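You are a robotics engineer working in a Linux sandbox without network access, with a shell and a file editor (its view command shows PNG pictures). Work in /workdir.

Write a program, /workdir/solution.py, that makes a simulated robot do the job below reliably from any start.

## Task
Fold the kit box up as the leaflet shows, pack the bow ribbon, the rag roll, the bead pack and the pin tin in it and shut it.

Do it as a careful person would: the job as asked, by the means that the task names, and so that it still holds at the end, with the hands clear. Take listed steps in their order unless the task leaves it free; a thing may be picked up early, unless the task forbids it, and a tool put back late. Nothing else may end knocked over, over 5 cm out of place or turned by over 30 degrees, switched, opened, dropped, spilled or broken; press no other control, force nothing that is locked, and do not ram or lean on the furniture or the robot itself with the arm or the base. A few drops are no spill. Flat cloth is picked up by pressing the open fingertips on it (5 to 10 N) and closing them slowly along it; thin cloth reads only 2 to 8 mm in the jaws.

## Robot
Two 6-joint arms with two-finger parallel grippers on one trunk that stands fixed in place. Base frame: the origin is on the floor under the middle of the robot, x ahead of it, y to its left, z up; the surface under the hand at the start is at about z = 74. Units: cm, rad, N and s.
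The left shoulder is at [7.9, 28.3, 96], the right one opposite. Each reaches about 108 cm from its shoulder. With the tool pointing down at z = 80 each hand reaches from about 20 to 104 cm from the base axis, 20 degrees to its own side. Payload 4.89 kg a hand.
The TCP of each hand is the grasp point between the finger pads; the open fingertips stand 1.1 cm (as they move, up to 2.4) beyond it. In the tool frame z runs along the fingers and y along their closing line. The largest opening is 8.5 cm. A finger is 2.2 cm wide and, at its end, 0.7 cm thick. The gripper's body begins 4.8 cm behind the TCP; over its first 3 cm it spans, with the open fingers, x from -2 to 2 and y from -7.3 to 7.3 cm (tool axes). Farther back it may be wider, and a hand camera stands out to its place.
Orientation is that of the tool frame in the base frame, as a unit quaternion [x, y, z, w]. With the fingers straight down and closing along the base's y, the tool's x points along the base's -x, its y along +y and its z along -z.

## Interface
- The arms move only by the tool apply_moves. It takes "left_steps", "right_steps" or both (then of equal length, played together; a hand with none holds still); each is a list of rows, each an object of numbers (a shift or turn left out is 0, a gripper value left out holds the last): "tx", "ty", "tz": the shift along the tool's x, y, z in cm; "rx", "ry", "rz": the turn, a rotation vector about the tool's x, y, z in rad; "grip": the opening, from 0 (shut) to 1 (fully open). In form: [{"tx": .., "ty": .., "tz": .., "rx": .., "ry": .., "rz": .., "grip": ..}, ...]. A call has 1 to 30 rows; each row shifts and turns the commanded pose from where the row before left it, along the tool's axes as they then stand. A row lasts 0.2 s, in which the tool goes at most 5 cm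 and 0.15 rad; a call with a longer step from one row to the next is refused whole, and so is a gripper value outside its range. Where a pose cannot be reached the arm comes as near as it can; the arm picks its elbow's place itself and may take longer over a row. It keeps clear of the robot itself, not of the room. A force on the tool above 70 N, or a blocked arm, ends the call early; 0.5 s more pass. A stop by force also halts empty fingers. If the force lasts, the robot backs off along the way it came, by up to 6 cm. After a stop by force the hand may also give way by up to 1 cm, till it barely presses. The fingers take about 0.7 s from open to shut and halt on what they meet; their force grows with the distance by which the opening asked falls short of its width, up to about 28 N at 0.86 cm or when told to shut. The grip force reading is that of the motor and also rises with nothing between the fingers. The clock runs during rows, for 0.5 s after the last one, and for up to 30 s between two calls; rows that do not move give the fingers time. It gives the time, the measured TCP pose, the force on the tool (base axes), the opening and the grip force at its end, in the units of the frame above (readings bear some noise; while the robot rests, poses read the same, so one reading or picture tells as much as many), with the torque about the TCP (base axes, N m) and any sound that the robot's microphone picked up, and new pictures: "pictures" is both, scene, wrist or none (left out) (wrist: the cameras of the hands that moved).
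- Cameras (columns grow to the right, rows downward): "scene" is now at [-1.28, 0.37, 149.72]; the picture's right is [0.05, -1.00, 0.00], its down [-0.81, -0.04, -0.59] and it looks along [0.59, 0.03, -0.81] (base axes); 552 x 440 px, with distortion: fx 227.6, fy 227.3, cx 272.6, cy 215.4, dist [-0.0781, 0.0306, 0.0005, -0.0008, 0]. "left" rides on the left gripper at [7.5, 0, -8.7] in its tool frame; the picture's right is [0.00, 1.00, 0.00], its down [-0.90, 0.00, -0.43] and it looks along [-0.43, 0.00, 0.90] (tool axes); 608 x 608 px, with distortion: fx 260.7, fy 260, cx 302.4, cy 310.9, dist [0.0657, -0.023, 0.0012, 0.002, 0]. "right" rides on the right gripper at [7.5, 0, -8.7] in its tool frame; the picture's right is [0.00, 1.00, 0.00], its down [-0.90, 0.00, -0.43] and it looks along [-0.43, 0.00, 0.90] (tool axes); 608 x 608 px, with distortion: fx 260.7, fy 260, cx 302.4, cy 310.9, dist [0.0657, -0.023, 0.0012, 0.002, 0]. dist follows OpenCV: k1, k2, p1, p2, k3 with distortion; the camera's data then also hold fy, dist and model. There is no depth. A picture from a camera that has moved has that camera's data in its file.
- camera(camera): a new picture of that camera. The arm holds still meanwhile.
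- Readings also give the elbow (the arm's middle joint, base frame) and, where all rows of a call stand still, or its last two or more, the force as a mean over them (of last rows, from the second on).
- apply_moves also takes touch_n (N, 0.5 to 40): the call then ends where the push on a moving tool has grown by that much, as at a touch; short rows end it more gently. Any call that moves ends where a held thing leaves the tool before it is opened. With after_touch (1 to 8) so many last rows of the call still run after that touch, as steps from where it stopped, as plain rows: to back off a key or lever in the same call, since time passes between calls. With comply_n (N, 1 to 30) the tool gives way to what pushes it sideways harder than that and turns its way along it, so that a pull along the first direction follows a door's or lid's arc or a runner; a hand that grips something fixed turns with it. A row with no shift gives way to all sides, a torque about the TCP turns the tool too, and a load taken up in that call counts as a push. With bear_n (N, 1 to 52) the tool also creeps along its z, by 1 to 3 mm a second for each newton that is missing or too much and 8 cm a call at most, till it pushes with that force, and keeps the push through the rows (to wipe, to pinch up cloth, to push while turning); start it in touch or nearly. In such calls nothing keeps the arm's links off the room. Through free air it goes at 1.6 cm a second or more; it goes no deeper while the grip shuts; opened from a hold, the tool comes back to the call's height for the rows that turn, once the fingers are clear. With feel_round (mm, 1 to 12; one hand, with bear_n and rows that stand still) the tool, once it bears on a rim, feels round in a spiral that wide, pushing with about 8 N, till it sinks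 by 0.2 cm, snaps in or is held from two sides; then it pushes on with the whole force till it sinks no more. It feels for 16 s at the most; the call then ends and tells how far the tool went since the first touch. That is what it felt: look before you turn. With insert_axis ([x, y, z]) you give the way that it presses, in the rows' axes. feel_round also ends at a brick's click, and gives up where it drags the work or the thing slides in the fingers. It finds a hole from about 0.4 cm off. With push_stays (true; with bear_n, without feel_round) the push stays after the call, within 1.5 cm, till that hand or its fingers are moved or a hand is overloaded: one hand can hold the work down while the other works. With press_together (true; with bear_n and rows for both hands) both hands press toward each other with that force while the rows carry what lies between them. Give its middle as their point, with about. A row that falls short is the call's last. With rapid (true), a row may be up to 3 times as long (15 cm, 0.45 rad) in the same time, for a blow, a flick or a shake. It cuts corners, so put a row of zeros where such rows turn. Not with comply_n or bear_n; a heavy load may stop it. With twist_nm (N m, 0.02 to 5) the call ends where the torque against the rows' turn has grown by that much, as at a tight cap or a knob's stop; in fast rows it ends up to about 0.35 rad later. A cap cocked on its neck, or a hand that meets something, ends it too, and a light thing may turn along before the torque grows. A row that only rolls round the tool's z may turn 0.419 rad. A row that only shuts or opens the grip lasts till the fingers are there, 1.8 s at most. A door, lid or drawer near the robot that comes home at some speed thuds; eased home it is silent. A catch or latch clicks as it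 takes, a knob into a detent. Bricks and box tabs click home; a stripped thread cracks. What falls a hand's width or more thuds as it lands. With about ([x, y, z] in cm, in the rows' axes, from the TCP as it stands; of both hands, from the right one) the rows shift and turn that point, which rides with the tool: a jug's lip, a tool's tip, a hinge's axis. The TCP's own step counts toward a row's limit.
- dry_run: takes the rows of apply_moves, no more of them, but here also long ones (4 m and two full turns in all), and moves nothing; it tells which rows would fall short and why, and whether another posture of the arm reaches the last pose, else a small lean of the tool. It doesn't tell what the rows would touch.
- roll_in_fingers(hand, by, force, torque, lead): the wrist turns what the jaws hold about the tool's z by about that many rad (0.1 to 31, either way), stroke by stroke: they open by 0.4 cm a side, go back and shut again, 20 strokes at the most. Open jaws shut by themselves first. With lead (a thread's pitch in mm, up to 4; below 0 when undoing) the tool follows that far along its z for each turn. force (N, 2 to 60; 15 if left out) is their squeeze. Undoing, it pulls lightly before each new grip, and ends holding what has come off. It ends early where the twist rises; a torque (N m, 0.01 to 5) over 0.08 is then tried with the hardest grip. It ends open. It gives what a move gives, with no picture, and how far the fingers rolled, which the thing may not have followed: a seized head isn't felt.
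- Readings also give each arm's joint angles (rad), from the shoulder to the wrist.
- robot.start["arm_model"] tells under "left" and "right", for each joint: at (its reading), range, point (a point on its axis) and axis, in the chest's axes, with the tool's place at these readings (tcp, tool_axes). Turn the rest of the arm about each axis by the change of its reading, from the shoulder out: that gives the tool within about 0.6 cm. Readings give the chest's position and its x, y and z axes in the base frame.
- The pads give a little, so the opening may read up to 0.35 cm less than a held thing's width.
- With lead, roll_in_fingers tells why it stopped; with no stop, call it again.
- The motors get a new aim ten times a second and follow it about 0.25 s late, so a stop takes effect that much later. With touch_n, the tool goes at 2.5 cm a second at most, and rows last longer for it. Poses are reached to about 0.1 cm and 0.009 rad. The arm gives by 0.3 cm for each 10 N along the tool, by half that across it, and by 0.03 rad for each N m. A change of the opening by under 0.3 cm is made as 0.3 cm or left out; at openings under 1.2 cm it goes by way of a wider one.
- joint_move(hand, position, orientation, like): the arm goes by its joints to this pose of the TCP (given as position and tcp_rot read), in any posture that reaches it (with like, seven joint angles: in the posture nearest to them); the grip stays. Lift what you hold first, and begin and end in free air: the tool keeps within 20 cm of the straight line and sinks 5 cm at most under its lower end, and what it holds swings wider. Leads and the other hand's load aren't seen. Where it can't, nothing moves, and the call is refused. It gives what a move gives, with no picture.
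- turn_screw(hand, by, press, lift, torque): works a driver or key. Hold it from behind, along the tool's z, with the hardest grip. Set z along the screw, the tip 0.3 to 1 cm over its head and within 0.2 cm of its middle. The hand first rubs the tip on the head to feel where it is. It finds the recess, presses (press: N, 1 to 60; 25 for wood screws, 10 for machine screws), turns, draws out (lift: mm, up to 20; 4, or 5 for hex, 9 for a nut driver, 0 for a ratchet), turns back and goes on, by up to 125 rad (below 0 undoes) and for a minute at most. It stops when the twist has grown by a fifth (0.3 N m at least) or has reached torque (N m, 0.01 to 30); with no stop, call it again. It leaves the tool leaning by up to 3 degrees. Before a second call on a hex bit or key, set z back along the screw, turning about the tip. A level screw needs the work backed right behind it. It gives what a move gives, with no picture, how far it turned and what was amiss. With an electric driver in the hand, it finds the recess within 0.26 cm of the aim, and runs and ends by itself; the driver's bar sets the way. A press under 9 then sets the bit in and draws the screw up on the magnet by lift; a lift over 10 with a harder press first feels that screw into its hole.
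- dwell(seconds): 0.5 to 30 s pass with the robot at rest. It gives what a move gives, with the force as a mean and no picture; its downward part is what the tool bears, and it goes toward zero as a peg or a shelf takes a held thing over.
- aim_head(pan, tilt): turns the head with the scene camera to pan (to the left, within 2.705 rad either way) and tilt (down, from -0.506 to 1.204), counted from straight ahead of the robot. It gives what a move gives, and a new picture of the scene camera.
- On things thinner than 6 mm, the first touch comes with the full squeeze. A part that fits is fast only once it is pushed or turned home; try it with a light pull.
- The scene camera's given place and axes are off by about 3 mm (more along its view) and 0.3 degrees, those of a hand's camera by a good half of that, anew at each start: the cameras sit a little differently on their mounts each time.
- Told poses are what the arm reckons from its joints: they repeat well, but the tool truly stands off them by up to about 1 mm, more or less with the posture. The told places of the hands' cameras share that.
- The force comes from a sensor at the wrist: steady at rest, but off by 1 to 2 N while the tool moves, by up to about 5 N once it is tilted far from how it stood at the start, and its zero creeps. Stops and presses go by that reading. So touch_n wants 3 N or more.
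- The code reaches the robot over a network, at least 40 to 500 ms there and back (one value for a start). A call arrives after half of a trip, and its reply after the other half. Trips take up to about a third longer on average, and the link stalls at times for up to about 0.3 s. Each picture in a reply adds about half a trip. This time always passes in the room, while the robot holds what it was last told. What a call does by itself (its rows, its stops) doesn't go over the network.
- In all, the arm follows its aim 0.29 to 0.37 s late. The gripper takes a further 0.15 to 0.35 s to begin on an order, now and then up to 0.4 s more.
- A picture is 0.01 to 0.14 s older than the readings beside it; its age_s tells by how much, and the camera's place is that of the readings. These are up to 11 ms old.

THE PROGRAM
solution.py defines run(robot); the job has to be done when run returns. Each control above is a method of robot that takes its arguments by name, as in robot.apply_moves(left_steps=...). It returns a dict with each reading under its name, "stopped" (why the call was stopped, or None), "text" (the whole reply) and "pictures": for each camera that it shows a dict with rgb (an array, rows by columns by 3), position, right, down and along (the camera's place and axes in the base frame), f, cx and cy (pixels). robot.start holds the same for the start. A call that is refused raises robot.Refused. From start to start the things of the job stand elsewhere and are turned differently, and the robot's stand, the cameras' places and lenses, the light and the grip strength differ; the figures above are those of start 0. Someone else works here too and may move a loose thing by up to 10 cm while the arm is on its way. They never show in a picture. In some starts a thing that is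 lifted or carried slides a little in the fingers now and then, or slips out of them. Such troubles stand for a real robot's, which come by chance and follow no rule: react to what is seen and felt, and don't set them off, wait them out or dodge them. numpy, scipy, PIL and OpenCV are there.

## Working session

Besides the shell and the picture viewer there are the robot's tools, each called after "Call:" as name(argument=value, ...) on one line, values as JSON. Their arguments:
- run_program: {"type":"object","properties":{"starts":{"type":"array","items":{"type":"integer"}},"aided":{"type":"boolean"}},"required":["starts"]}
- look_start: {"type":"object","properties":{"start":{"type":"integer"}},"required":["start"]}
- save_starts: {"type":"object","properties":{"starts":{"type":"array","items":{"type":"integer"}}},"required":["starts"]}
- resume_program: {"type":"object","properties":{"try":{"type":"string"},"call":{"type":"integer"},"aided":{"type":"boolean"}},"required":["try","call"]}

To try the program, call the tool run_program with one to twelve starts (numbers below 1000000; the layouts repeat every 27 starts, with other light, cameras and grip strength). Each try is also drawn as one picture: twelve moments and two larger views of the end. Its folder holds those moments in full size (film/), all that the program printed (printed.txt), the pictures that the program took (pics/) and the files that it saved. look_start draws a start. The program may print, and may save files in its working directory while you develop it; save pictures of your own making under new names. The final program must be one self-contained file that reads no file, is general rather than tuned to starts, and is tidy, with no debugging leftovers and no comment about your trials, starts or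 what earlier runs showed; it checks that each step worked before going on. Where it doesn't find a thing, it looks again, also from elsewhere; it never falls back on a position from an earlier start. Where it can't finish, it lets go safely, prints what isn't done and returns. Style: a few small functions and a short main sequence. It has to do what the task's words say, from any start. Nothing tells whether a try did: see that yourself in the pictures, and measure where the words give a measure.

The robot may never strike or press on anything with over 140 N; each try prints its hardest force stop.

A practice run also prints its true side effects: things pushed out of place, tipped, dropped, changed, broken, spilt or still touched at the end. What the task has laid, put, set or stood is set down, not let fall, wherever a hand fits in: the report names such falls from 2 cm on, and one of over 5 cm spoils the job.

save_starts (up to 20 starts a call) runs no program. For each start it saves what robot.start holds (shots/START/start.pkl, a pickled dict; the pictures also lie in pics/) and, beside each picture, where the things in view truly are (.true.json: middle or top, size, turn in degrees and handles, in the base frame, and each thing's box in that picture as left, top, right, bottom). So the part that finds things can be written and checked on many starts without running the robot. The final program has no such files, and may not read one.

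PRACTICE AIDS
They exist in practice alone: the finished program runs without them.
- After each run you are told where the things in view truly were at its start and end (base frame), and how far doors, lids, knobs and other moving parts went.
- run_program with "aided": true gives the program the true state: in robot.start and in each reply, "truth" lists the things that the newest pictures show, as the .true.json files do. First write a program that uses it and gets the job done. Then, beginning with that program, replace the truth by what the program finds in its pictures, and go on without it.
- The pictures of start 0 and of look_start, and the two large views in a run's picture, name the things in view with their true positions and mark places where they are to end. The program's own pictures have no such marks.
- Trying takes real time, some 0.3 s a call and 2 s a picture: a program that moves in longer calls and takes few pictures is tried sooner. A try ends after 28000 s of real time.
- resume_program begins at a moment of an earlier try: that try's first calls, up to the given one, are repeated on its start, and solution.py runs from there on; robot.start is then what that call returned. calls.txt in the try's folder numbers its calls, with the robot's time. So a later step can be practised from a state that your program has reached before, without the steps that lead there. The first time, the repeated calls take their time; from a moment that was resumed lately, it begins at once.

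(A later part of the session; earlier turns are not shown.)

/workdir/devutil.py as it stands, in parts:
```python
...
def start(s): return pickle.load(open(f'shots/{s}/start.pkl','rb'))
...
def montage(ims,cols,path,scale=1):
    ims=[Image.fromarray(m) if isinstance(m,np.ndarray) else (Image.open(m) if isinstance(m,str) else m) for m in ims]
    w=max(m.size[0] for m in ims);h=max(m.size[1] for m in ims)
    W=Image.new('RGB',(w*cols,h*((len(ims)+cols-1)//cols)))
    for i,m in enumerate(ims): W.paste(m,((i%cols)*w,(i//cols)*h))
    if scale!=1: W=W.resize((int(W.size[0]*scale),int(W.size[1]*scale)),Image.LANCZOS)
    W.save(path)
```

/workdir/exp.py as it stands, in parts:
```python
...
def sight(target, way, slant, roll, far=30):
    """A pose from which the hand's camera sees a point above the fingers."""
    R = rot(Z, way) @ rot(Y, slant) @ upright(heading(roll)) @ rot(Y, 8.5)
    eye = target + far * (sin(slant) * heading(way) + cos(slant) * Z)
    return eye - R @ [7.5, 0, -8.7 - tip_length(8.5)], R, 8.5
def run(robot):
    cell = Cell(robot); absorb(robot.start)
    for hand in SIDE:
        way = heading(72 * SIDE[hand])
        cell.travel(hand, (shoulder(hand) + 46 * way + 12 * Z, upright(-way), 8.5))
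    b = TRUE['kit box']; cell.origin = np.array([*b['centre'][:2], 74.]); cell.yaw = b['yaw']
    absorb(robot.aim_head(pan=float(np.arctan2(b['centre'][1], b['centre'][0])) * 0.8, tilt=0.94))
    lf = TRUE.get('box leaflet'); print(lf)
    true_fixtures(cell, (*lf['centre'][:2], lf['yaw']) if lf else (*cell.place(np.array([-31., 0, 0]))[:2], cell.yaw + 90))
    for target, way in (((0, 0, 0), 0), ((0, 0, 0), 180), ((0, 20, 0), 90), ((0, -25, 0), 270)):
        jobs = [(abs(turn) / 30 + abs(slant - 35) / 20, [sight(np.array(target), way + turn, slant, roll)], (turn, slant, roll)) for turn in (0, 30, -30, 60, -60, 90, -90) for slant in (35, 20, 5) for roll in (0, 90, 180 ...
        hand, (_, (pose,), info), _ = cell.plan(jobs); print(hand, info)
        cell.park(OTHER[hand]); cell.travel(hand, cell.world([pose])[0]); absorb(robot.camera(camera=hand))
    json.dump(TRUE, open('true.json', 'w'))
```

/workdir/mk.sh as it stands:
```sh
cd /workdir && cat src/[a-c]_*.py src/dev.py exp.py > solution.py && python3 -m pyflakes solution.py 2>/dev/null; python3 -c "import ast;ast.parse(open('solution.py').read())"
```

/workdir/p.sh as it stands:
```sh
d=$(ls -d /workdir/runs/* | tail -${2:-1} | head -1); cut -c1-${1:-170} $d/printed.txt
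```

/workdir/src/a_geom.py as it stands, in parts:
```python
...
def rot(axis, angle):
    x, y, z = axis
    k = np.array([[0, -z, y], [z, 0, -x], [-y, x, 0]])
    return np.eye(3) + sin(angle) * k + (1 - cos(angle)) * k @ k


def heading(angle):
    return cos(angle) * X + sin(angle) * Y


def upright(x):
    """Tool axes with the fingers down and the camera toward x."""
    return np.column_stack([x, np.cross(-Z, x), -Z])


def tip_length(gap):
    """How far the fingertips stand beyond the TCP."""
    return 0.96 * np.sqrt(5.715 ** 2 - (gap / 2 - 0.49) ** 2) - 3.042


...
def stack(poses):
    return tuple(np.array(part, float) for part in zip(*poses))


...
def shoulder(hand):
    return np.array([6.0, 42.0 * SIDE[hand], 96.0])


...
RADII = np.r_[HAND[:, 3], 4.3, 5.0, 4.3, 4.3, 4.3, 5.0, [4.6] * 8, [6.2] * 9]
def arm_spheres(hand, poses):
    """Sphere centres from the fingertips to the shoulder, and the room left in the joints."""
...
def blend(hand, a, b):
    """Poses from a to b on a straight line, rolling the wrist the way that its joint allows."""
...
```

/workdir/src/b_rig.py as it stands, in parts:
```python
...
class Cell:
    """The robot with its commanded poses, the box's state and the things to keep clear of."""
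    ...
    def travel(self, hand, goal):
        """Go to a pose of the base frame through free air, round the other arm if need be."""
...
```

```bash
cd /workdir; ls runs/076_start1/pics runs/076_start1/film; python3 - <<'E'
from devutil import *
import glob
f=sorted(glob.glob('runs/076_start0/pics/*.png'))[3:]+sorted(glob.glob('runs/076_start1/pics/*.png'))[3:]+sorted(glob.glob('runs/076_start1/film/*.png'))[-1:]
print(f); montage(f,4,'m1.png',0.6)
print(start(1)['arm_model']['left'])
E
```

```text
runs/076_start1/film:
00_0s.png
01_0s.png
02_7s.png
03_7s.png
04_7s.png
05_11s.png
06_11s.png
07_17s.png
08_17s.png
09_17s.png
10_17s.png
11_17s.png

runs/076_start1/pics:
000_left.json
000_left.png
000_right.json
000_right.png
000_scene.json
000_scene.png
004_scene.json
004_scene.png
['runs/076_start0/pics/004_scene.png', 'runs/076_start0/pics/009_left.png', 'runs/076_start0/pics/013_left.png', 'runs/076_start0/pics/019_right.png', 'runs/076_start0/pics/023_left.png', 'runs/076_start1/pics/004_scene.png', 'runs/076_start1/film/11_17s.png']
{'at': [0.53233, 0.42254, 0.0, 1.34949, 1.77221, 1.57115, 0.53215], 'range': [[-2.96706, 2.96706], [-1.65806, 1.95477], [0.0, 0.0], [0.03491, 2.86234], [-1.15192, 4.76475], [-2.96706, 2.96706], [-3.05433, 3.05433]], 'point': [[6.0, 42.0, 0.0], [-1.0, 30.11, 0.0], [-1.0, 30.11, 0.0], [20.66, 32.55, 38.76], [53.76, 13.06, 30.92], [47.31, 2.11, 30.92], [55.93, -2.96, 20.92]], 'axis': [[0.0, 0.0, -1.0], [0.5075, 0.8616, 0.0], [0.0, 0.0, 0.0], [0.5075, 0.8616, 0.0], [-0.5075, -0.8616, 0.0], [0.8616, -0.5075, 0.0001], [-0.0003, -0.0003, 1.0]], 'slides': [False, False, False, False, False, False, False], 'tcp': [55.94, -2.95, 6.72], 'tool_axes': [[-1.0, 0.0001, -0.0003], [0.0001, 1.0, 0.0003], [0.0003, 0.0003, -1.0]]}
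```

View /workdir/m1.png

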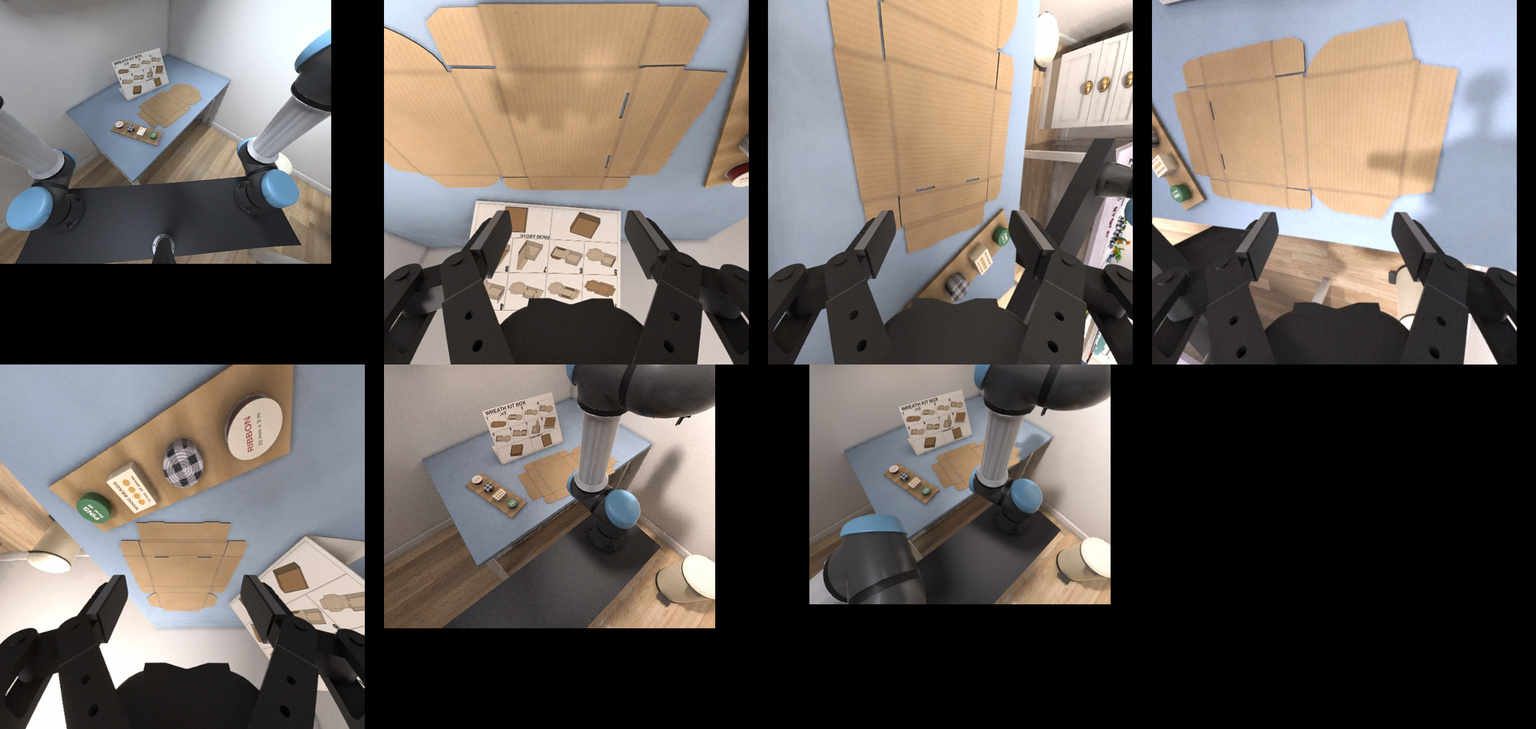

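```bash
cd /workdir; cp exp.py exp_survey.py; python3 - <<'E'
s=open('exp.py').read()
i=s.index('def run')
s=s[:i]+'''def run(robot):
    cell = Cell(robot); rng = np.random.default_rng(0); out = []
    way = heading(-72); cell.travel('right', (shoulder('right') + 46 * way + 12 * Z, upright(-way), 8.5))
    while len(out) < 70:
        tip = np.array([rng.uniform(15, 45), rng.uniform(-45, 0), rng.uniform(82, 105)])
        R = rot(heading(rng.uniform(0, 360)), rng.uniform(0, 50)) @ upright(heading(rng.uniform(90, 270)))
        c, j = arm_spheres('left', [(tip, R, 8.5)])
        if j[0] < 1: continue
        d = np.linalg.norm(c[0][:, :2] - [-8.3, 0], axis=1) - RADII
        if d.min() > 16: continue
        path = blend('left', cell.aim['left'], (tip, R, 8.5)); path = path[len(path) % 2::-1][:0] + path[::-3][::-1]
        rows = []
        for (t0, R0, _), (t1, R1, _) in zip([cell.aim['left']] + path, path):
            v = np.r_[R0.T @ (t1 - tip_length(8.5) * R1[:, 2] - t0 + tip_length(8.5) * R0[:, 2]), Rotation.from_matrix(R0.T @ R1).as_rotvec()]
            rows.append(dict(zip(('tx', 'ty', 'tz', 'rx', 'ry', 'rz'), map(float, v))))
        t = robot.dry_run(left_steps=rows)['text']
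        out.append((d.min(), d.argmin(), c[0][d.argmin()], len(rows), t[:150].replace('\\n', ' ')))
    for o in sorted(out, key=lambda o: o[0]): print('%.1f' % o[0], *o[1:])
'''
open('exp.py','w').write(s)
E
sh mk.sh
```

```text
(no output)
```

Call:
run_program(starts=[1], aided=true)

```text
start 1: the program ran to its end; ended at 24 s after 71 calls; force stops 0; side effects: none; picture: runs/077_start1/film.png
truly, at the start (base frame, cm): kit box middle [47.4, -51.3, 74.1], turned 170.0 degrees; bow ribbon middle [69.0, -13.4, 76.1], turned 106.0 degrees; kit box inside top [47.4, -51.5, 74.3], turned 170.0 degrees; rag roll middle [60.8, -15.8, 76.2], turned 106.0 degrees; bead pack middle [53.0, -18.0, 76.1], turned 106.0 degrees; pin tin middle [45.0, -20.3, 76.0], turned 106.0 degrees; kit box back wall middle [45.3, -63.0, 74.1], turned to -0.0 degrees (shut 90.0, open 0.0); kit box lid middle [43.4, -74.1, 74.1], turned to 0.0 degrees (shut 90.0, open 0.0); kit box left back ear middle [58.0, -65.1, 74.1], turned to 0.0 degrees (shut 90.0, open 0.0); kit box left lid wing middle [54.9, -76.5, 74.1], turned to 0.0 degrees (shut 90.0, open 0.0); kit box right back ear middle [32.8, -60.6, 74.1], turned to 0.0 degrees (shut 90.0, open 0.0); kit box right lid wing middle [31.7, -72.4, 74.1], turned to 0.0 degrees (shut 90.0, open 0.0); kit box lid flap middle [41.4, -84.8, 74.1], turned to 0.0 degrees (shut 90.0, open 0.0); kit box left side middle [60.0, -53.6, 74.1], turned to 0.0 degrees (shut 90.0, open 0.0); kit box right side middle [34.8, -49.1, 74.1], turned to 0.0 degrees (shut 90.0, open 0.0); goods board middle [57.0, -16.9, 74.4], turned 106.0 degrees
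truly, at the end (base frame, cm): kit box middle [47.4, -51.3, 74.1], turned 170.0 degrees; bow ribbon middle [69.0, -13.4, 76.1], turned 106.0 degrees; kit box inside top [47.4, -51.5, 74.3], turned 170.0 degrees; rag roll middle [60.8, -15.8, 76.2], turned 106.0 degrees; bead pack middle [53.0, -18.0, 76.1], turned 106.0 degrees; pin tin middle [45.0, -20.3, 76.0], turned 106.0 degrees; goods board middle [57.0, -16.9, 74.4], turned 106.0 degrees; kit box right lid wing middle [31.7, -72.4, 74.1], turned to 0.0 degrees (shut 90.0, open 0.0); kit box lid flap middle [41.4, -84.8, 74.1], turned to 0.0 degrees (shut 90.0, open 0.0); kit box inner wall middle [50.5, -33.8, 74.1], turned to -0.0 degrees (shut 90.0, open 0.0); kit box lid middle [43.4, -74.1, 74.1], turned to 0.0 degrees (shut 90.0, open 0.0); kit box wall top middle [50.0, -36.7, 74.1], turned to -0.0 degrees (shut 90.0, open 0.0); kit box right back ear middle [32.8, -60.6, 74.1], turned to 0.0 degrees (shut 90.0, open 0.0)
truly, parts that move: kit box back wall turns from 90 (shut) to 0 (open) degrees: -0 at the start, -0 to -0 on the way, -0 at the end; kit box lid turns from 90 (shut) to 0 (open) degrees: 0 at the start, 0 to 0 on the way, 0 at the end; kit box left back ear turns from 90 (shut) to 0 (open) degrees: 0 at the start, 0 to 0 on the way, 0 at the end; kit box left lid wing turns from 90 (shut) to 0 (open) degrees: 0 at the start, 0 to 0 on the way, 0 at the end; kit box right back ear turns from 90 (shut) to 0 (open) degrees: 0 at the start, 0 to 0 on the way, 0 at the end; kit box right lid wing turns from 90 (shut) to 0 (open) degrees: 0 at the start, 0 to 0 on the way, 0 at the end; kit box lid flap turns from 90 (shut) to 0 (open) degrees: 0 at the start, 0 to 0 on the way, 0 at the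 end; kit box left side turns from 90 (shut) to 0 (open) degrees: 0 at the start, 0 to 0 on the way, 0 at the end
ch
11.9 37 [  7.43   8.93 126.01] 4 left hand would fall short: row 4 (row 4: the arm would meet the other arm; short by 2.9 cm and 0.035 rad; no clear posture reaches the last pose from
12.2 37 [  6.78  10.53 127.71] 5 every row is in reach
12.4 37 [  3.94  14.02 130.78] 4 every row is in reach
12.5 38 [  6.57  11.26 116.03] 5 left hand would fall short: row 5 (row 5: the arm would meet the other arm; short by 2.9 cm and 0.07 rad; no clear posture reaches the last pose from 
12.6 37 [  8.76   7.82 124.65] 5 every row is in reach
12.6 37 [  1.45  16.05 132.09] 5 every row is in reach
12.7 37 [  8.11   9.32 126.4 ] 5 every row is in reach
12.9 37 [  5.17  13.47 130.38] 6 every row is in reach
12.9 37 [  5.62  13.01 130.  ] 4 every row is in reach
12.9 38 [  7.65  10.54 114.81] 6 left hand would fall short: row 6 (row 6: the arm would meet the other arm; short by 3.0 cm and 0.052 rad; no clear posture reaches the last pose from
13.0 37 [  7.58  10.78 127.93] 4 every row is in reach
13.2 37 [  3.2   15.68 132.  ] 5 every row is in reach
13.6 37 [  7.44  12.08 129.15] 4 every row is in reach
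13.7 37 [  4.24  15.46 131.91] 5 every row is in reach
13.8 37 [  1.28  17.59 133.13] 3 every row is in reach
13.9 37 [  6.    14.06 130.87] 4 every row is in reach
13.9 38 [  8.05  11.68 116.57] 5 every row is in reach
14.1 37 [  9.99   8.82 125.67] 6 every row is in reach
14.5 38 [  9.79  10.   113.56] 7 every row is in reach
14.5 37 [  6.88  14.11 130.9 ] 7 every row is in reach
14.7 37 [  6.54  14.72 131.39] 4 every row is in reach
14.7 38 [  8.53  12.45 117.6 ] 5 every row is in reach
14.8 37 [  6.63  14.83 131.47] 7 every row is in reach
15.0 37 [  5.42  16.15 132.45] 5 every row is in reach
15.2 37 [  8.23  13.59 130.42] 4 every row is in reach
15.3 37 [  6.41  15.69 132.12] 4 every row is in reach
15.4 37 [  9.59  12.16 129.06] 6 every row is in reach
15.5 37 [  4.33  17.6  133.4 ] 4 every row is in reach
15.6 38 [  9.9   12.02 116.79] 5 left hand would fall short: row 5 (row 5: the arm would meet the other arm; short by 5.7 cm and 0.122 rad; no clear posture reaches the last pose from
15.6 37 [  9.92  12.   128.88] 8 every row is in reach
15.6 37 [ 10.27  11.47 128.35] 5 every row is in reach
15.6 38 [  7.93  14.59 120.32] 5 every row is in reach
15.7 37 [  8.52  14.09 130.8 ] 10 every row is in reach
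15.8 37 [  9.25  13.32 130.11] 7 every row is in reach
16.0 37 [  5.46  17.4  133.3 ] 5 every row is in reach
16.0 22 [ 12.64  -1.58 122.96] 4 every row is in reach
```

```bash
cd /workdir; sh p.sh 130 | awk 'NR%2==1' | head -30
```

```text
1.0 37 [ -1.73   3.01 116.41] 6 left hand would fall short: row 4, 5, 6 (row 4: the arm would meet the other arm; short by 2.1 cm 
2.6 37 [ -0.89   4.78 119.75] 5 left hand would fall short: row 4, 5 (row 4: the arm would meet the other arm; short by 6.4 cm and
3.8 37 [  1.05   3.66 118.4 ] 11 left hand would fall short: row 8, 9, 10, 11 (row 8: the arm would meet the other arm; short by 0
6.0 21 [  1.94   1.   115.53] 6 every row is in reach
7.3 37 [ -5.56  13.21 128.16] 9 left hand would fall short: row 8, 9 (row 8: the arm would meet the other arm; short by 5.8 cm and
7.4 37 [  3.83   6.26 122.73] 5 left hand would fall short: row 4, 5 (row 4: the arm would meet the other arm; short by 1.8 cm and
8.6 37 [  3.22   9.34 126.37] 5 left hand would fall short: row 5 (row 5: the arm would meet the other arm; short by 7.2 cm and 0.
9.7 37 [  4.55   9.42 126.55] 8 left hand would fall short: row 8 (row 8: the arm would meet the other arm; short by 2.0 cm and 0.
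9.8 37 [  2.54  11.81 128.76] 6 left hand would fall short: row 5, 6 (row 5: the arm would meet the other arm; short by 3.4 cm and
10.2 37 [  4.08  10.75 127.88] 4 left hand would fall short: row 4 (row 4: the arm would meet the other arm; short by 6.1 cm and 0
10.5 37 [  2.55  12.66 129.52] 5 left hand would fall short: row 5 (row 5: the arm would meet the other arm; short by 0.6 cm and 0
10.8 37 [  1.8   13.69 130.31] 6 left hand would fall short: row 6 (row 6: the arm would meet the other arm; short by 4.8 cm and 0
11.0 37 [  7.73   6.28 122.79] 4 left hand would fall short: row 4 (row 4: the arm would meet the other arm; short by 1.7 cm and 0
11.2 38 [  6.49   9.11 112.26] 5 left hand would fall short: row 5 (row 5: the arm would meet the other arm; short by 1.8 cm and 0
11.5 37 [  5.47  11.07 128.24] 6 left hand would fall short: row 5, 6 (row 5: the arm would meet the other arm; short by 4.1 cm an
11.8 37 [  3.62  13.43 130.28] 7 every row is in reach
11.9 37 [  1.14  15.41 131.58] 4 every row is in reach
11.9 37 [  7.43   8.93 126.01] 4 left hand would fall short: row 4 (row 4: the arm would meet the other arm; short by 2.9 cm and 0
12.4 37 [  3.94  14.02 130.78] 4 every row is in reach
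12.6 37 [  8.76   7.82 124.65] 5 every row is in reach
12.7 37 [  8.11   9.32 126.4 ] 5 every row is in reach
12.9 37 [  5.62  13.01 130.  ] 4 every row is in reach
13.0 37 [  7.58  10.78 127.93] 4 every row is in reach
13.6 37 [  7.44  12.08 129.15] 4 every row is in reach
13.8 37 [  1.28  17.59 133.13] 3 every row is in reach
13.9 38 [  8.05  11.68 116.57] 5 every row is in reach
14.5 38 [  9.79  10.   113.56] 7 every row is in reach
14.7 37 [  6.54  14.72 131.39] 4 every row is in reach
14.8 37 [  6.63  14.83 131.47] 7 every row is in reach
15.2 37 [  8.23  13.59 130.42] 4 every row is in reach
```

```bash
cd /workdir; grep -c "other arm" runs/077*/printed.txt; grep "body" runs/077*/printed.txt | cut -c1-140; cat > t5.py <<'E'
import numpy as np
from devutil import *
exec(open('src/a_geom.py').read())
exec(open('exp_survey.py').read().split('def run')[0])
B=rot(Z,170); o=np.array([47.4,-51.3,74])
p=sight(np.zeros(3),0,35,90); goal=(B@p[0]+o,B@p[1],8.5)
way=heading(72); st=(shoulder('left')+46*way+12*Z,upright(-way),8.5)
path=blend('left',st,goal); c,j=arm_spheres('left',path)
for i in range(7,16):
    d=np.linalg.norm(c[i]-[-6,0,146],axis=1)-RADII; e=np.linalg.norm(c[i][:,:2]-[-8,0],axis=1)-RADII
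    print(i,np.round(path[i][0]),round(d.min(),1),d.argmin(),np.round(c[i][d.argmin()]),round(e.min(),1),e.argmin(),np.round(c[i][e.argmin()]))
E
python3 t5.py; tail -3 runs/076_start1/calls.txt
```

```text
26
7 [ 24.  60. 104.] 18.8 35 [  4.  13. 127.] 11.5 35 [  4.  13. 127.]
8 [ 24.  57. 104.] 19.4 35 [  3.  11. 125.] 9.2 35 [  3.  11. 125.]
9 [ 25.  53. 103.] 20.7 35 [  2.   8. 122.] 6.9 35 [  2.   8. 122.]
10 [ 25.  50. 103.] 22.5 35 [  0.   7. 119.] 4.5 35 [  0.   7. 119.]
11 [ 25.  47. 103.] 24.4 35 [ -2.   5. 116.] 1.9 35 [ -2.   5. 116.]
12 [ 26.  44. 102.] 26.4 35 [ -6.   5. 114.] -0.5 35 [ -6.   5. 114.]
13 [ 26.  41. 102.] 27.5 36 [ -5.   4. 112.] -1.5 36 [ -5.   4. 112.]
14 [ 27.  37. 101.] 27.4 37 [ -8.   3. 113.] -3.2 37 [ -8.   3. 113.]
15 [ 27.  34. 101.] 28.5 37 [-17.   8. 114.] 6.2 37 [-17.   8. 114.]
3 11.5 s aim_head
4 13.7 s apply_moves
5 16.9 s apply_moves
```

```bash
cd /workdir; cat > t6.py <<'E'
import numpy as np, cv2, sys
from devutil import truth, start, montage
exec(open('src/a_geom.py').read())
def project(pic, points):
    d = (points - pic['position']) @ np.array([pic['right'], pic['down'], pic['along']]).T
    x, y = np.moveaxis(d[..., :2] / np.maximum(d[..., 2:], 0.1), -1, 0)
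    k1, k2, p1, p2, k3 = pic['dist']
    r2 = np.minimum(x * x + y * y, 2.8)
    g = 1 + r2 * (k1 + r2 * (k2 + r2 * k3))
    return np.stack([pic['f'] * (x * g + 2 * p1 * x * y + p2 * (r2 + 2 * x * x)) + pic['cx'],
                     pic['fy'] * (y * g + p1 * (r2 + 2 * y * y) + 2 * p2 * x * y) + pic['cy']], -1)
G = np.dstack(np.meshgrid(np.arange(10, 140.), np.arange(-120, 60.), [74.], indexing='ij')).reshape(130, 3, 180).transpose(0, 2, 1) if 0 else np.stack(np.meshgrid(np.arange(10, 140.), np.arange(-120, 60.), 74., indexing='ij'), -1)[:, :, 0]
ims=[]
for s in (1,4,8,17,19,13):
    st=start(s)
    for c in ('scene','left','right'):
        pic=st['pictures'][c]; rgb=cv2.GaussianBlur(pic['rgb'],(0,0),1).astype(np.float32)+1
        w=3*(rgb[...,0]-rgb[...,2])/rgb.sum(2)
        uv=project(pic,G).astype(np.float32)
        o=cv2.remap(pic['rgb'],uv[...,0],uv[...,1],cv2.INTER_LINEAR); ow=cv2.remap(w,uv[...,0],uv[...,1],cv2.INTER_LINEAR)
        ims+= [o, cv2.applyColorMap(np.clip((ow+0.6)*170,0,255).astype(np.uint8),cv2.COLORMAP_TURBO)[...,::-1].copy()]
        v=ow[o.max(2)>70]; print(s,c,np.round(np.percentile(v,[5,15,30,50,70,85,95]),2))
montage(ims,6,'m1.png',1.3)
E
python3 t6.py
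```

```text
1 scene [-0.14 -0.1   0.08  0.14  0.18  0.41  0.53]
1 left [-0.18 -0.17 -0.14  0.07  0.13  0.43  0.48]
1 right [-0.17 -0.16 -0.15  0.11  0.43  0.49  0.52]
4 scene [-0.46 -0.39 -0.09  0.13  0.19  0.37  0.55]
4 left [-0.02 -0.01  0.02  0.19  0.26  0.56  0.64]
4 right [-0.08 -0.06 -0.04  0.17  0.53  0.58  0.62]
8 scene [-0.4  -0.11 -0.05  0.14  0.19  0.42  0.53]
8 left [-0.17 -0.16 -0.15 -0.13  0.12  0.44  0.48]
8 right [-0.17 -0.15  0.02  0.13  0.41  0.48  0.53]
17 scene [-0.4  -0.11 -0.06  0.13  0.19  0.45  0.54]
17 left [-0.2  -0.19 -0.18 -0.12  0.13  0.41  0.45]
17 right [-0.2  -0.19 -0.17  0.09  0.32  0.44  0.47]
19 scene [-0.17 -0.13 -0.11  0.08  0.18  0.43  0.48]
19 left [-0.19 -0.17 -0.16 -0.08  0.13  0.42  0.46]
19 right [-0.23 -0.21 -0.03  0.07  0.35  0.4   0.43]
13 scene [-0.56 -0.3  -0.27 -0.07  0.    0.25  0.34]
13 left [-0.16 -0.15 -0.14 -0.13  0.06  0.44  0.48]
13 right [-0.23 -0.21  0.01  0.1   0.39  0.43  0.46]
```

View /workdir/m1.png

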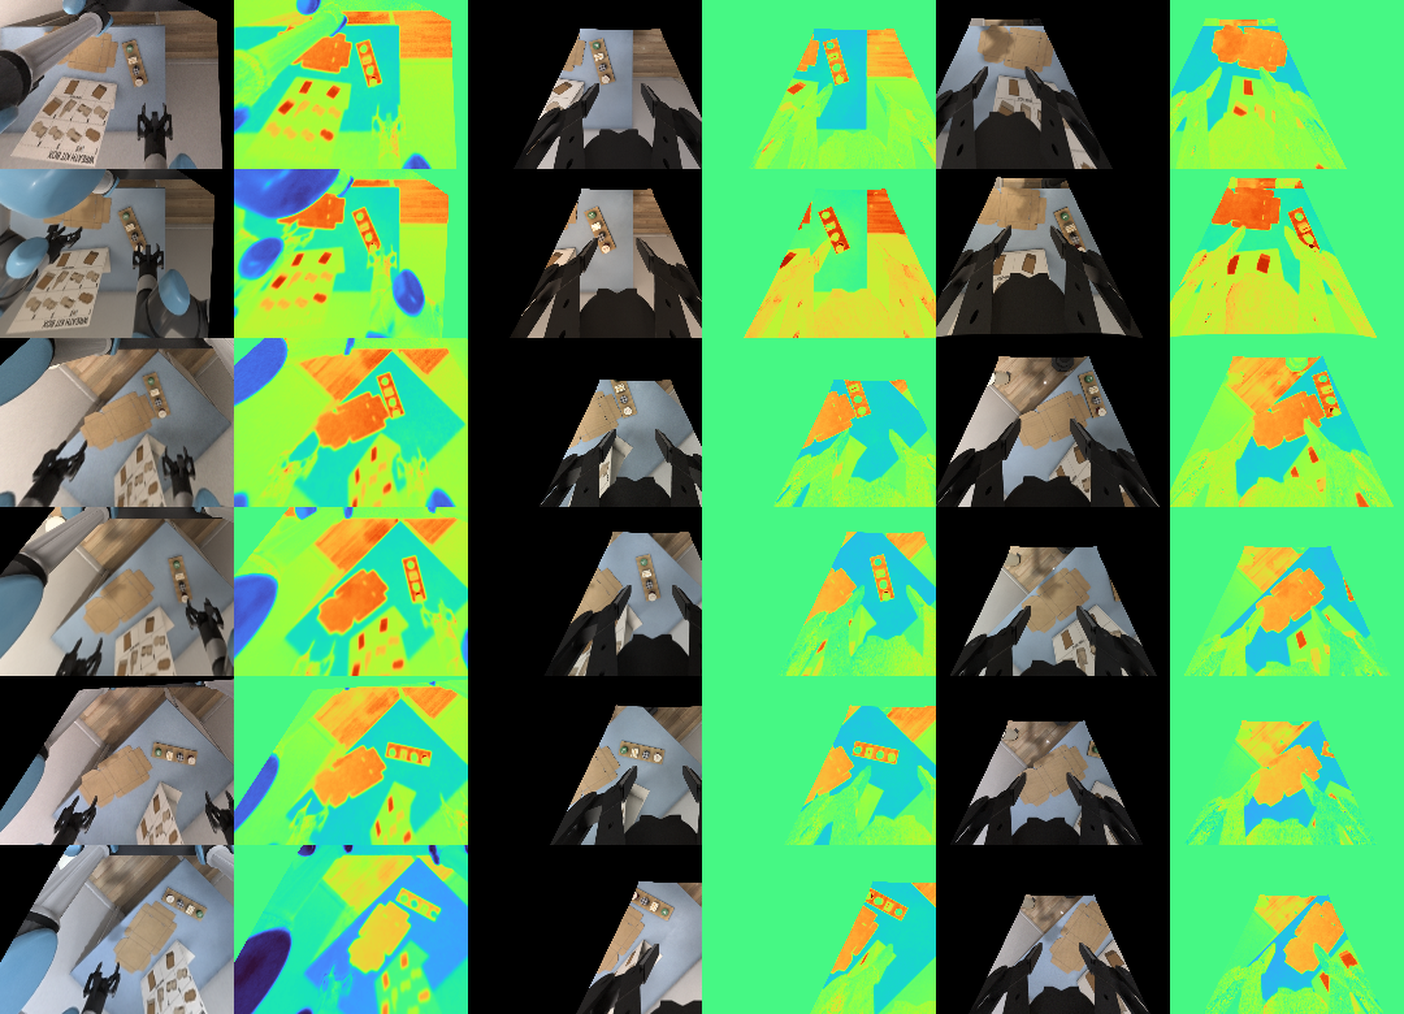

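```bash
cd /workdir && ls && cat src/a_geom.py
```

```text
devutil.py
exp.py
exp_all.py
exp_ear.py
exp_lid0.py
exp_lid1.py
exp_lid2.py
exp_lid3.py
exp_pack.py
exp_roll1.py
exp_roll2.py
exp_roll3.py
exp_roll4.py
exp_survey.py
exp_tip.py
lib.py
m1.png
m2.png
mk.sh
mont.py
old_c_fold.py
p.sh
parts.py
pics
runs
shots
show_truth.py
solution.py
src
start0
t1.py
t2.py
t3.py
t4.py
t5.py
t6.py
"""Fold the kit box, pack the four goods and shut the lid.

One hand pins the card to the table while the other sweeps a panel past its
place, so that it springs back to the wanted angle.  Units: cm, degrees, N.
"""
import itertools
import re

import cv2
import numpy as np
from scipy import ndimage, sparse
from scipy.optimize import least_squares
from scipy.sparse.csgraph import dijkstra
from scipy.spatial import cKDTree
from scipy.spatial.distance import cdist
from scipy.spatial.transform import Rotation

X, Y, Z = np.eye(3)
TABLE = 74.0
SIDE = {'left': 1, 'right': -1}
OTHER = {'left': 'right', 'right': 'left'}


class Failed(Exception):
    """A step cannot be done."""


# ---------------------------------------------------------------- geometry

def sin(a):
    return np.sin(np.radians(a))


def cos(a):
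    return np.cos(np.radians(a))


def unit(v):
    return v / np.linalg.norm(v, axis=-1, keepdims=True)


def rot(axis, angle):
    x, y, z = axis
    k = np.array([[0, -z, y], [z, 0, -x], [-y, x, 0]])
    return np.eye(3) + sin(angle) * k + (1 - cos(angle)) * k @ k


def heading(angle):
    return cos(angle) * X + sin(angle) * Y


def upright(x):
    """Tool axes with the fingers down and the camera toward x."""
    return np.column_stack([x, np.cross(-Z, x), -Z])


def tip_length(gap):
    """How far the fingertips stand beyond the TCP."""
    return 0.96 * np.sqrt(5.715 ** 2 - (gap / 2 - 0.49) ** 2) - 3.042


def tip_corners(R, gap=0.0):
    half = gap / 2 + 0.5
    return np.array([[1.1, half, 0], [1.1, -half, 0], [-1.1, half, 0], [-1.1, -half, 0]]) @ R.T


def raised(pose, by):
    """A pose is (point between the fingertips, tool axes, opening)."""
    return pose[0] + by * Z, pose[1], pose[2]


def gaping(pose, gap):
    return pose[0], pose[1], gap


def backed(pose, by):
    return pose[0] - by * pose[1][:, 2], pose[1], pose[2]


def turned(pose, point, axis, angle):
    R = rot(axis, angle)
    return point + R @ (pose[0] - point), R @ pose[1], pose[2]


def stack(poses):
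    return tuple(np.array(part, float) for part in zip(*poses))


# ---------------------------------------------------------------- arm model

def shoulder(hand):
    return np.array([6.0, 42.0 * SIDE[hand], 96.0])


def wrist_axes(hand, tip, z, gap):
    """Wrist centre, normal of the arm's plane and axis of the fifth joint."""
    w = tip - (24.2 + tip_length(gap))[:, None] * z
    v = w - shoulder(hand)
    a = np.arctan2(v[:, 1], v[:, 0]) + np.arcsin(np.clip(13.4 * SIDE[hand] / np.hypot(v[:, 0], v[:, 1]), -1, 1))
    n = np.column_stack([-np.sin(a), np.cos(a), 0 * a])
    return w, n, unit(np.cross(z, n))


def wrist_roll(hand, tip, R, gap):
    e = wrist_axes(hand, tip, R[:, :, 2], gap)[2]
    return np.arctan2((e * R[:, :, 1]).sum(1), -(e * R[:, :, 0]).sum(1))


# Spheres of the hand: x, y, z in the tool's axes, radius, and how y follows the opening.
FINGER = [(0, 0.3, 1.3, 0.8, 0.5), (0, 0.5, -0.3, 1.0, 0.5), (0, 1.3, -2.6, 1.5, 0.47),
          (0, 3.2, -4.6, 1.6, 0.33), (0, 5.0, -6.5, 1.6, 0.14), (0, 2.2, -9.0, 2.5, 0.25)]
HAND = np.array([(x, s * y, z, r, s * k) for x, y, z, r, k in FINGER for s in (1, -1)]
                + [(0, 0, -6.8, 2.4, 0), (8.5, 0, -10.2, 2.2, 0), (5.3, 0, -11.7, 1.4, 0), (-3.8, 0, -10.4, 2.4, 0)]
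                + [(0, 0, z, 4.1, 0) for z in (-13, -16.5, -20, -24, -28)])
TIPS = 4
RADII = np.r_[HAND[:, 3], 4.3, 5.0, 4.3, 4.3, 4.3, 5.0, [4.6] * 8, [6.2] * 9]


def arm_spheres(hand, poses):
    """Sphere centres from the fingertips to the shoulder, and the room left in the joints."""
    tip, R, gap = stack(poses)
    z, side, home = R[:, :, 2], SIDE[hand], shoulder(hand)
    local = np.repeat(HAND[None, :, :3], len(tip), 0)
    local[:, :, 1] += gap[:, None] * HAND[:, 4]
    local[:, :, 2] -= np.where(HAND[:, 2] > -5, 2.4, tip_length(gap)[:, None])
    w, n, e = wrist_axes(hand, tip, z, gap)
    inward = -side * n
    wrist = w - 10 * e - 12.7 * inward
    v = wrist - 0.7 * inward - home
    far = np.linalg.norm(v, axis=1)
    along = np.clip((far ** 2 + 42.5 ** 2 - 39.2 ** 2) / (2 * far), -42.5, 42.5)
    elbow = home + unit(v) * along[:, None] + np.cross(unit(v), n) * np.sqrt(42.5 ** 2 - along ** 2)[:, None]
    links = [w - 6.5 * e, w - 13 * e] + [wrist + k * inward for k in (10, 5.5, 1, -3)]
    links += [wrist + (elbow - wrist) * t for t in np.linspace(0.12, 0.88, 8)]
    links += [elbow, elbow + 7 * inward] + [elbow + (home - elbow) * t + 13.8 * inward for t in np.linspace(0, 1, 6)]
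    links.append(home + 0 * w)
    centres = np.concatenate([tip[:, None] + local @ R.transpose(0, 2, 1), np.stack(links, 1)], 1)
    roll = np.abs(wrist_roll(hand, tip, R, gap))
    return centres, np.min([81.0 - far, far - 17, 20 * (2.98 - roll)], 0)


def apart(a, b, ra=RADII, rb=RADII):
    """Least distance between two sets of spheres, each for several poses."""
    gaps = cdist(a.reshape(-1, 3), b.reshape(-1, 3)) - np.tile(ra, len(a))[:, None] - np.tile(rb, len(b))
    return gaps.min()


def blend(hand, a, b):
    """Poses from a to b on a straight line, rolling the wrist the way that its joint allows."""
    tip, R, gap = stack([a, b])
    roll = wrist_roll(hand, tip, R, gap)
    turn = abs(roll[1] - roll[0]) + np.linalg.norm(R[1, :, 2] - R[0, :, 2])
    t = np.linspace(0, 1, 2 + int(max(np.linalg.norm(tip[1] - tip[0]) / 3.3, turn / 0.1)))
    tips = tip[0] + np.outer(t, tip[1] - tip[0])
    z = unit(R[0, :, 2] + np.outer(t, R[1, :, 2] - R[0, :, 2]))
    gaps = np.full(len(t), gap[1])
    back = -wrist_axes(hand, tips, z, gaps)[2]
    f = (roll[0] + t * (roll[1] - roll[0]))[:, None]
    x = np.cos(f) * back + np.sin(f) * np.cross(z, back)
    return list(zip(tips, np.stack([x, np.cross(z, x), z], 2), gaps))[1:-1] + [b]


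# ---------------------------------------------------------------- the box

def box_panels():
    """name: (parent, point on the crease, way from the crease, outline), all on the flat blank."""
    def strip(half, y0, y1):
        return [(-half, y0), (-half, y1), (half, y1), (half, y0)]
    panels = {'base': (None, (0, 0), Y, strip(10.15, -9.16, 9.16)),
              'front': ('base', (0, -9.16), -Y, strip(10, -9.16, -14.46)),
              'top': ('front', (0, -14.46), -Y, strip(10, -14.46, -15.14)),
              'inner': ('top', (0, -15.14), -Y, strip(9.85, -15.14, -20.35)),
              'back': ('base', (0, 9.16), Y, strip(10, 9.16, 14.45)),
              'lid': ('back', (0, 14.45), Y, strip(9.7, 14.45, 31.75)),
              'flap': ('lid', (0, 31.75), Y, [(-9.3, 31.75), (-8.2, 36.25), (8.2, 36.25), (9.3, 31.75)])}
    wing = [(9.7, 15), (12.3, 17), (13.7, 19), (14.2, 20.5), (14.2, 29.3), (9.7, 31)]
    ear = [(10.4, 8.82), (10.4, 14.7), (14.4, 14.7), (15.4, 12.7), (15.4, 8.82)]
    for name, s in (('left', -1), ('right', 1)):
        panels[name + ' side'] = ('base', (10.15 * s, 0), s * X, [(x * s, y) for x, y in (
            (10.15, -8.82), (15.5, -8.82), (15.5, 8.82), (10.15, 8.82))])
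        panels[name + ' wing'] = ('lid', (9.7 * s, 24.5), s * X, [(x * s, y) for x, y in wing])
        for end, t in (('front', -1), ('back', 1)):
            panels[f'{name} {end} ear'] = (name + ' side', (12.9 * s, 8.82 * t), t * Y, [(x * s, y * t) for x, y in ear])
    return {name: (parent, np.r_[crease, 0.15], way, np.c_[outline, np.full(len(outline), 0.15)])
            for name, (parent, crease, way, outline) in panels.items()}


PANELS = box_panels()


def folded(name, angles):
    """Turn and shift that take a panel from the flat blank to its place in the box frame."""
    parent, crease, way, _ = PANELS[name]
    if parent is None:
        return np.eye(3), np.zeros(3)
    R, t = folded(parent, angles)
    turn = rot(np.cross(way, Z), angles[name])
    return R @ turn, R @ (crease - turn @ crease) + t


def on_panel(name, angles, points):
    R, t = folded(name, angles)
    return points @ R.T + t


def trace(outline, step):
    """Points along an open polyline."""
    return np.concatenate([np.linspace(a, b, 2 + int(np.linalg.norm(b - a) / step))
                           for a, b in zip(outline, outline[1:])])


def card_cloud(angles, skip=()):
    """Points on the panels that stand off the table."""
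    points = [np.full((1, 3), -99.0)]
    for name, (_, _, _, outline) in PANELS.items():
        if name not in skip:
            middle = outline.mean(0)
            rings = [middle + k * (trace(np.r_[outline, outline[:1]], 0.7) - middle) for k in (1, 0.66, 0.33)]
            points.append(on_panel(name, angles, np.concatenate(rings)))
    points = np.concatenate(points)
    return points[np.abs(points[:, 2]) > 0.8]
```

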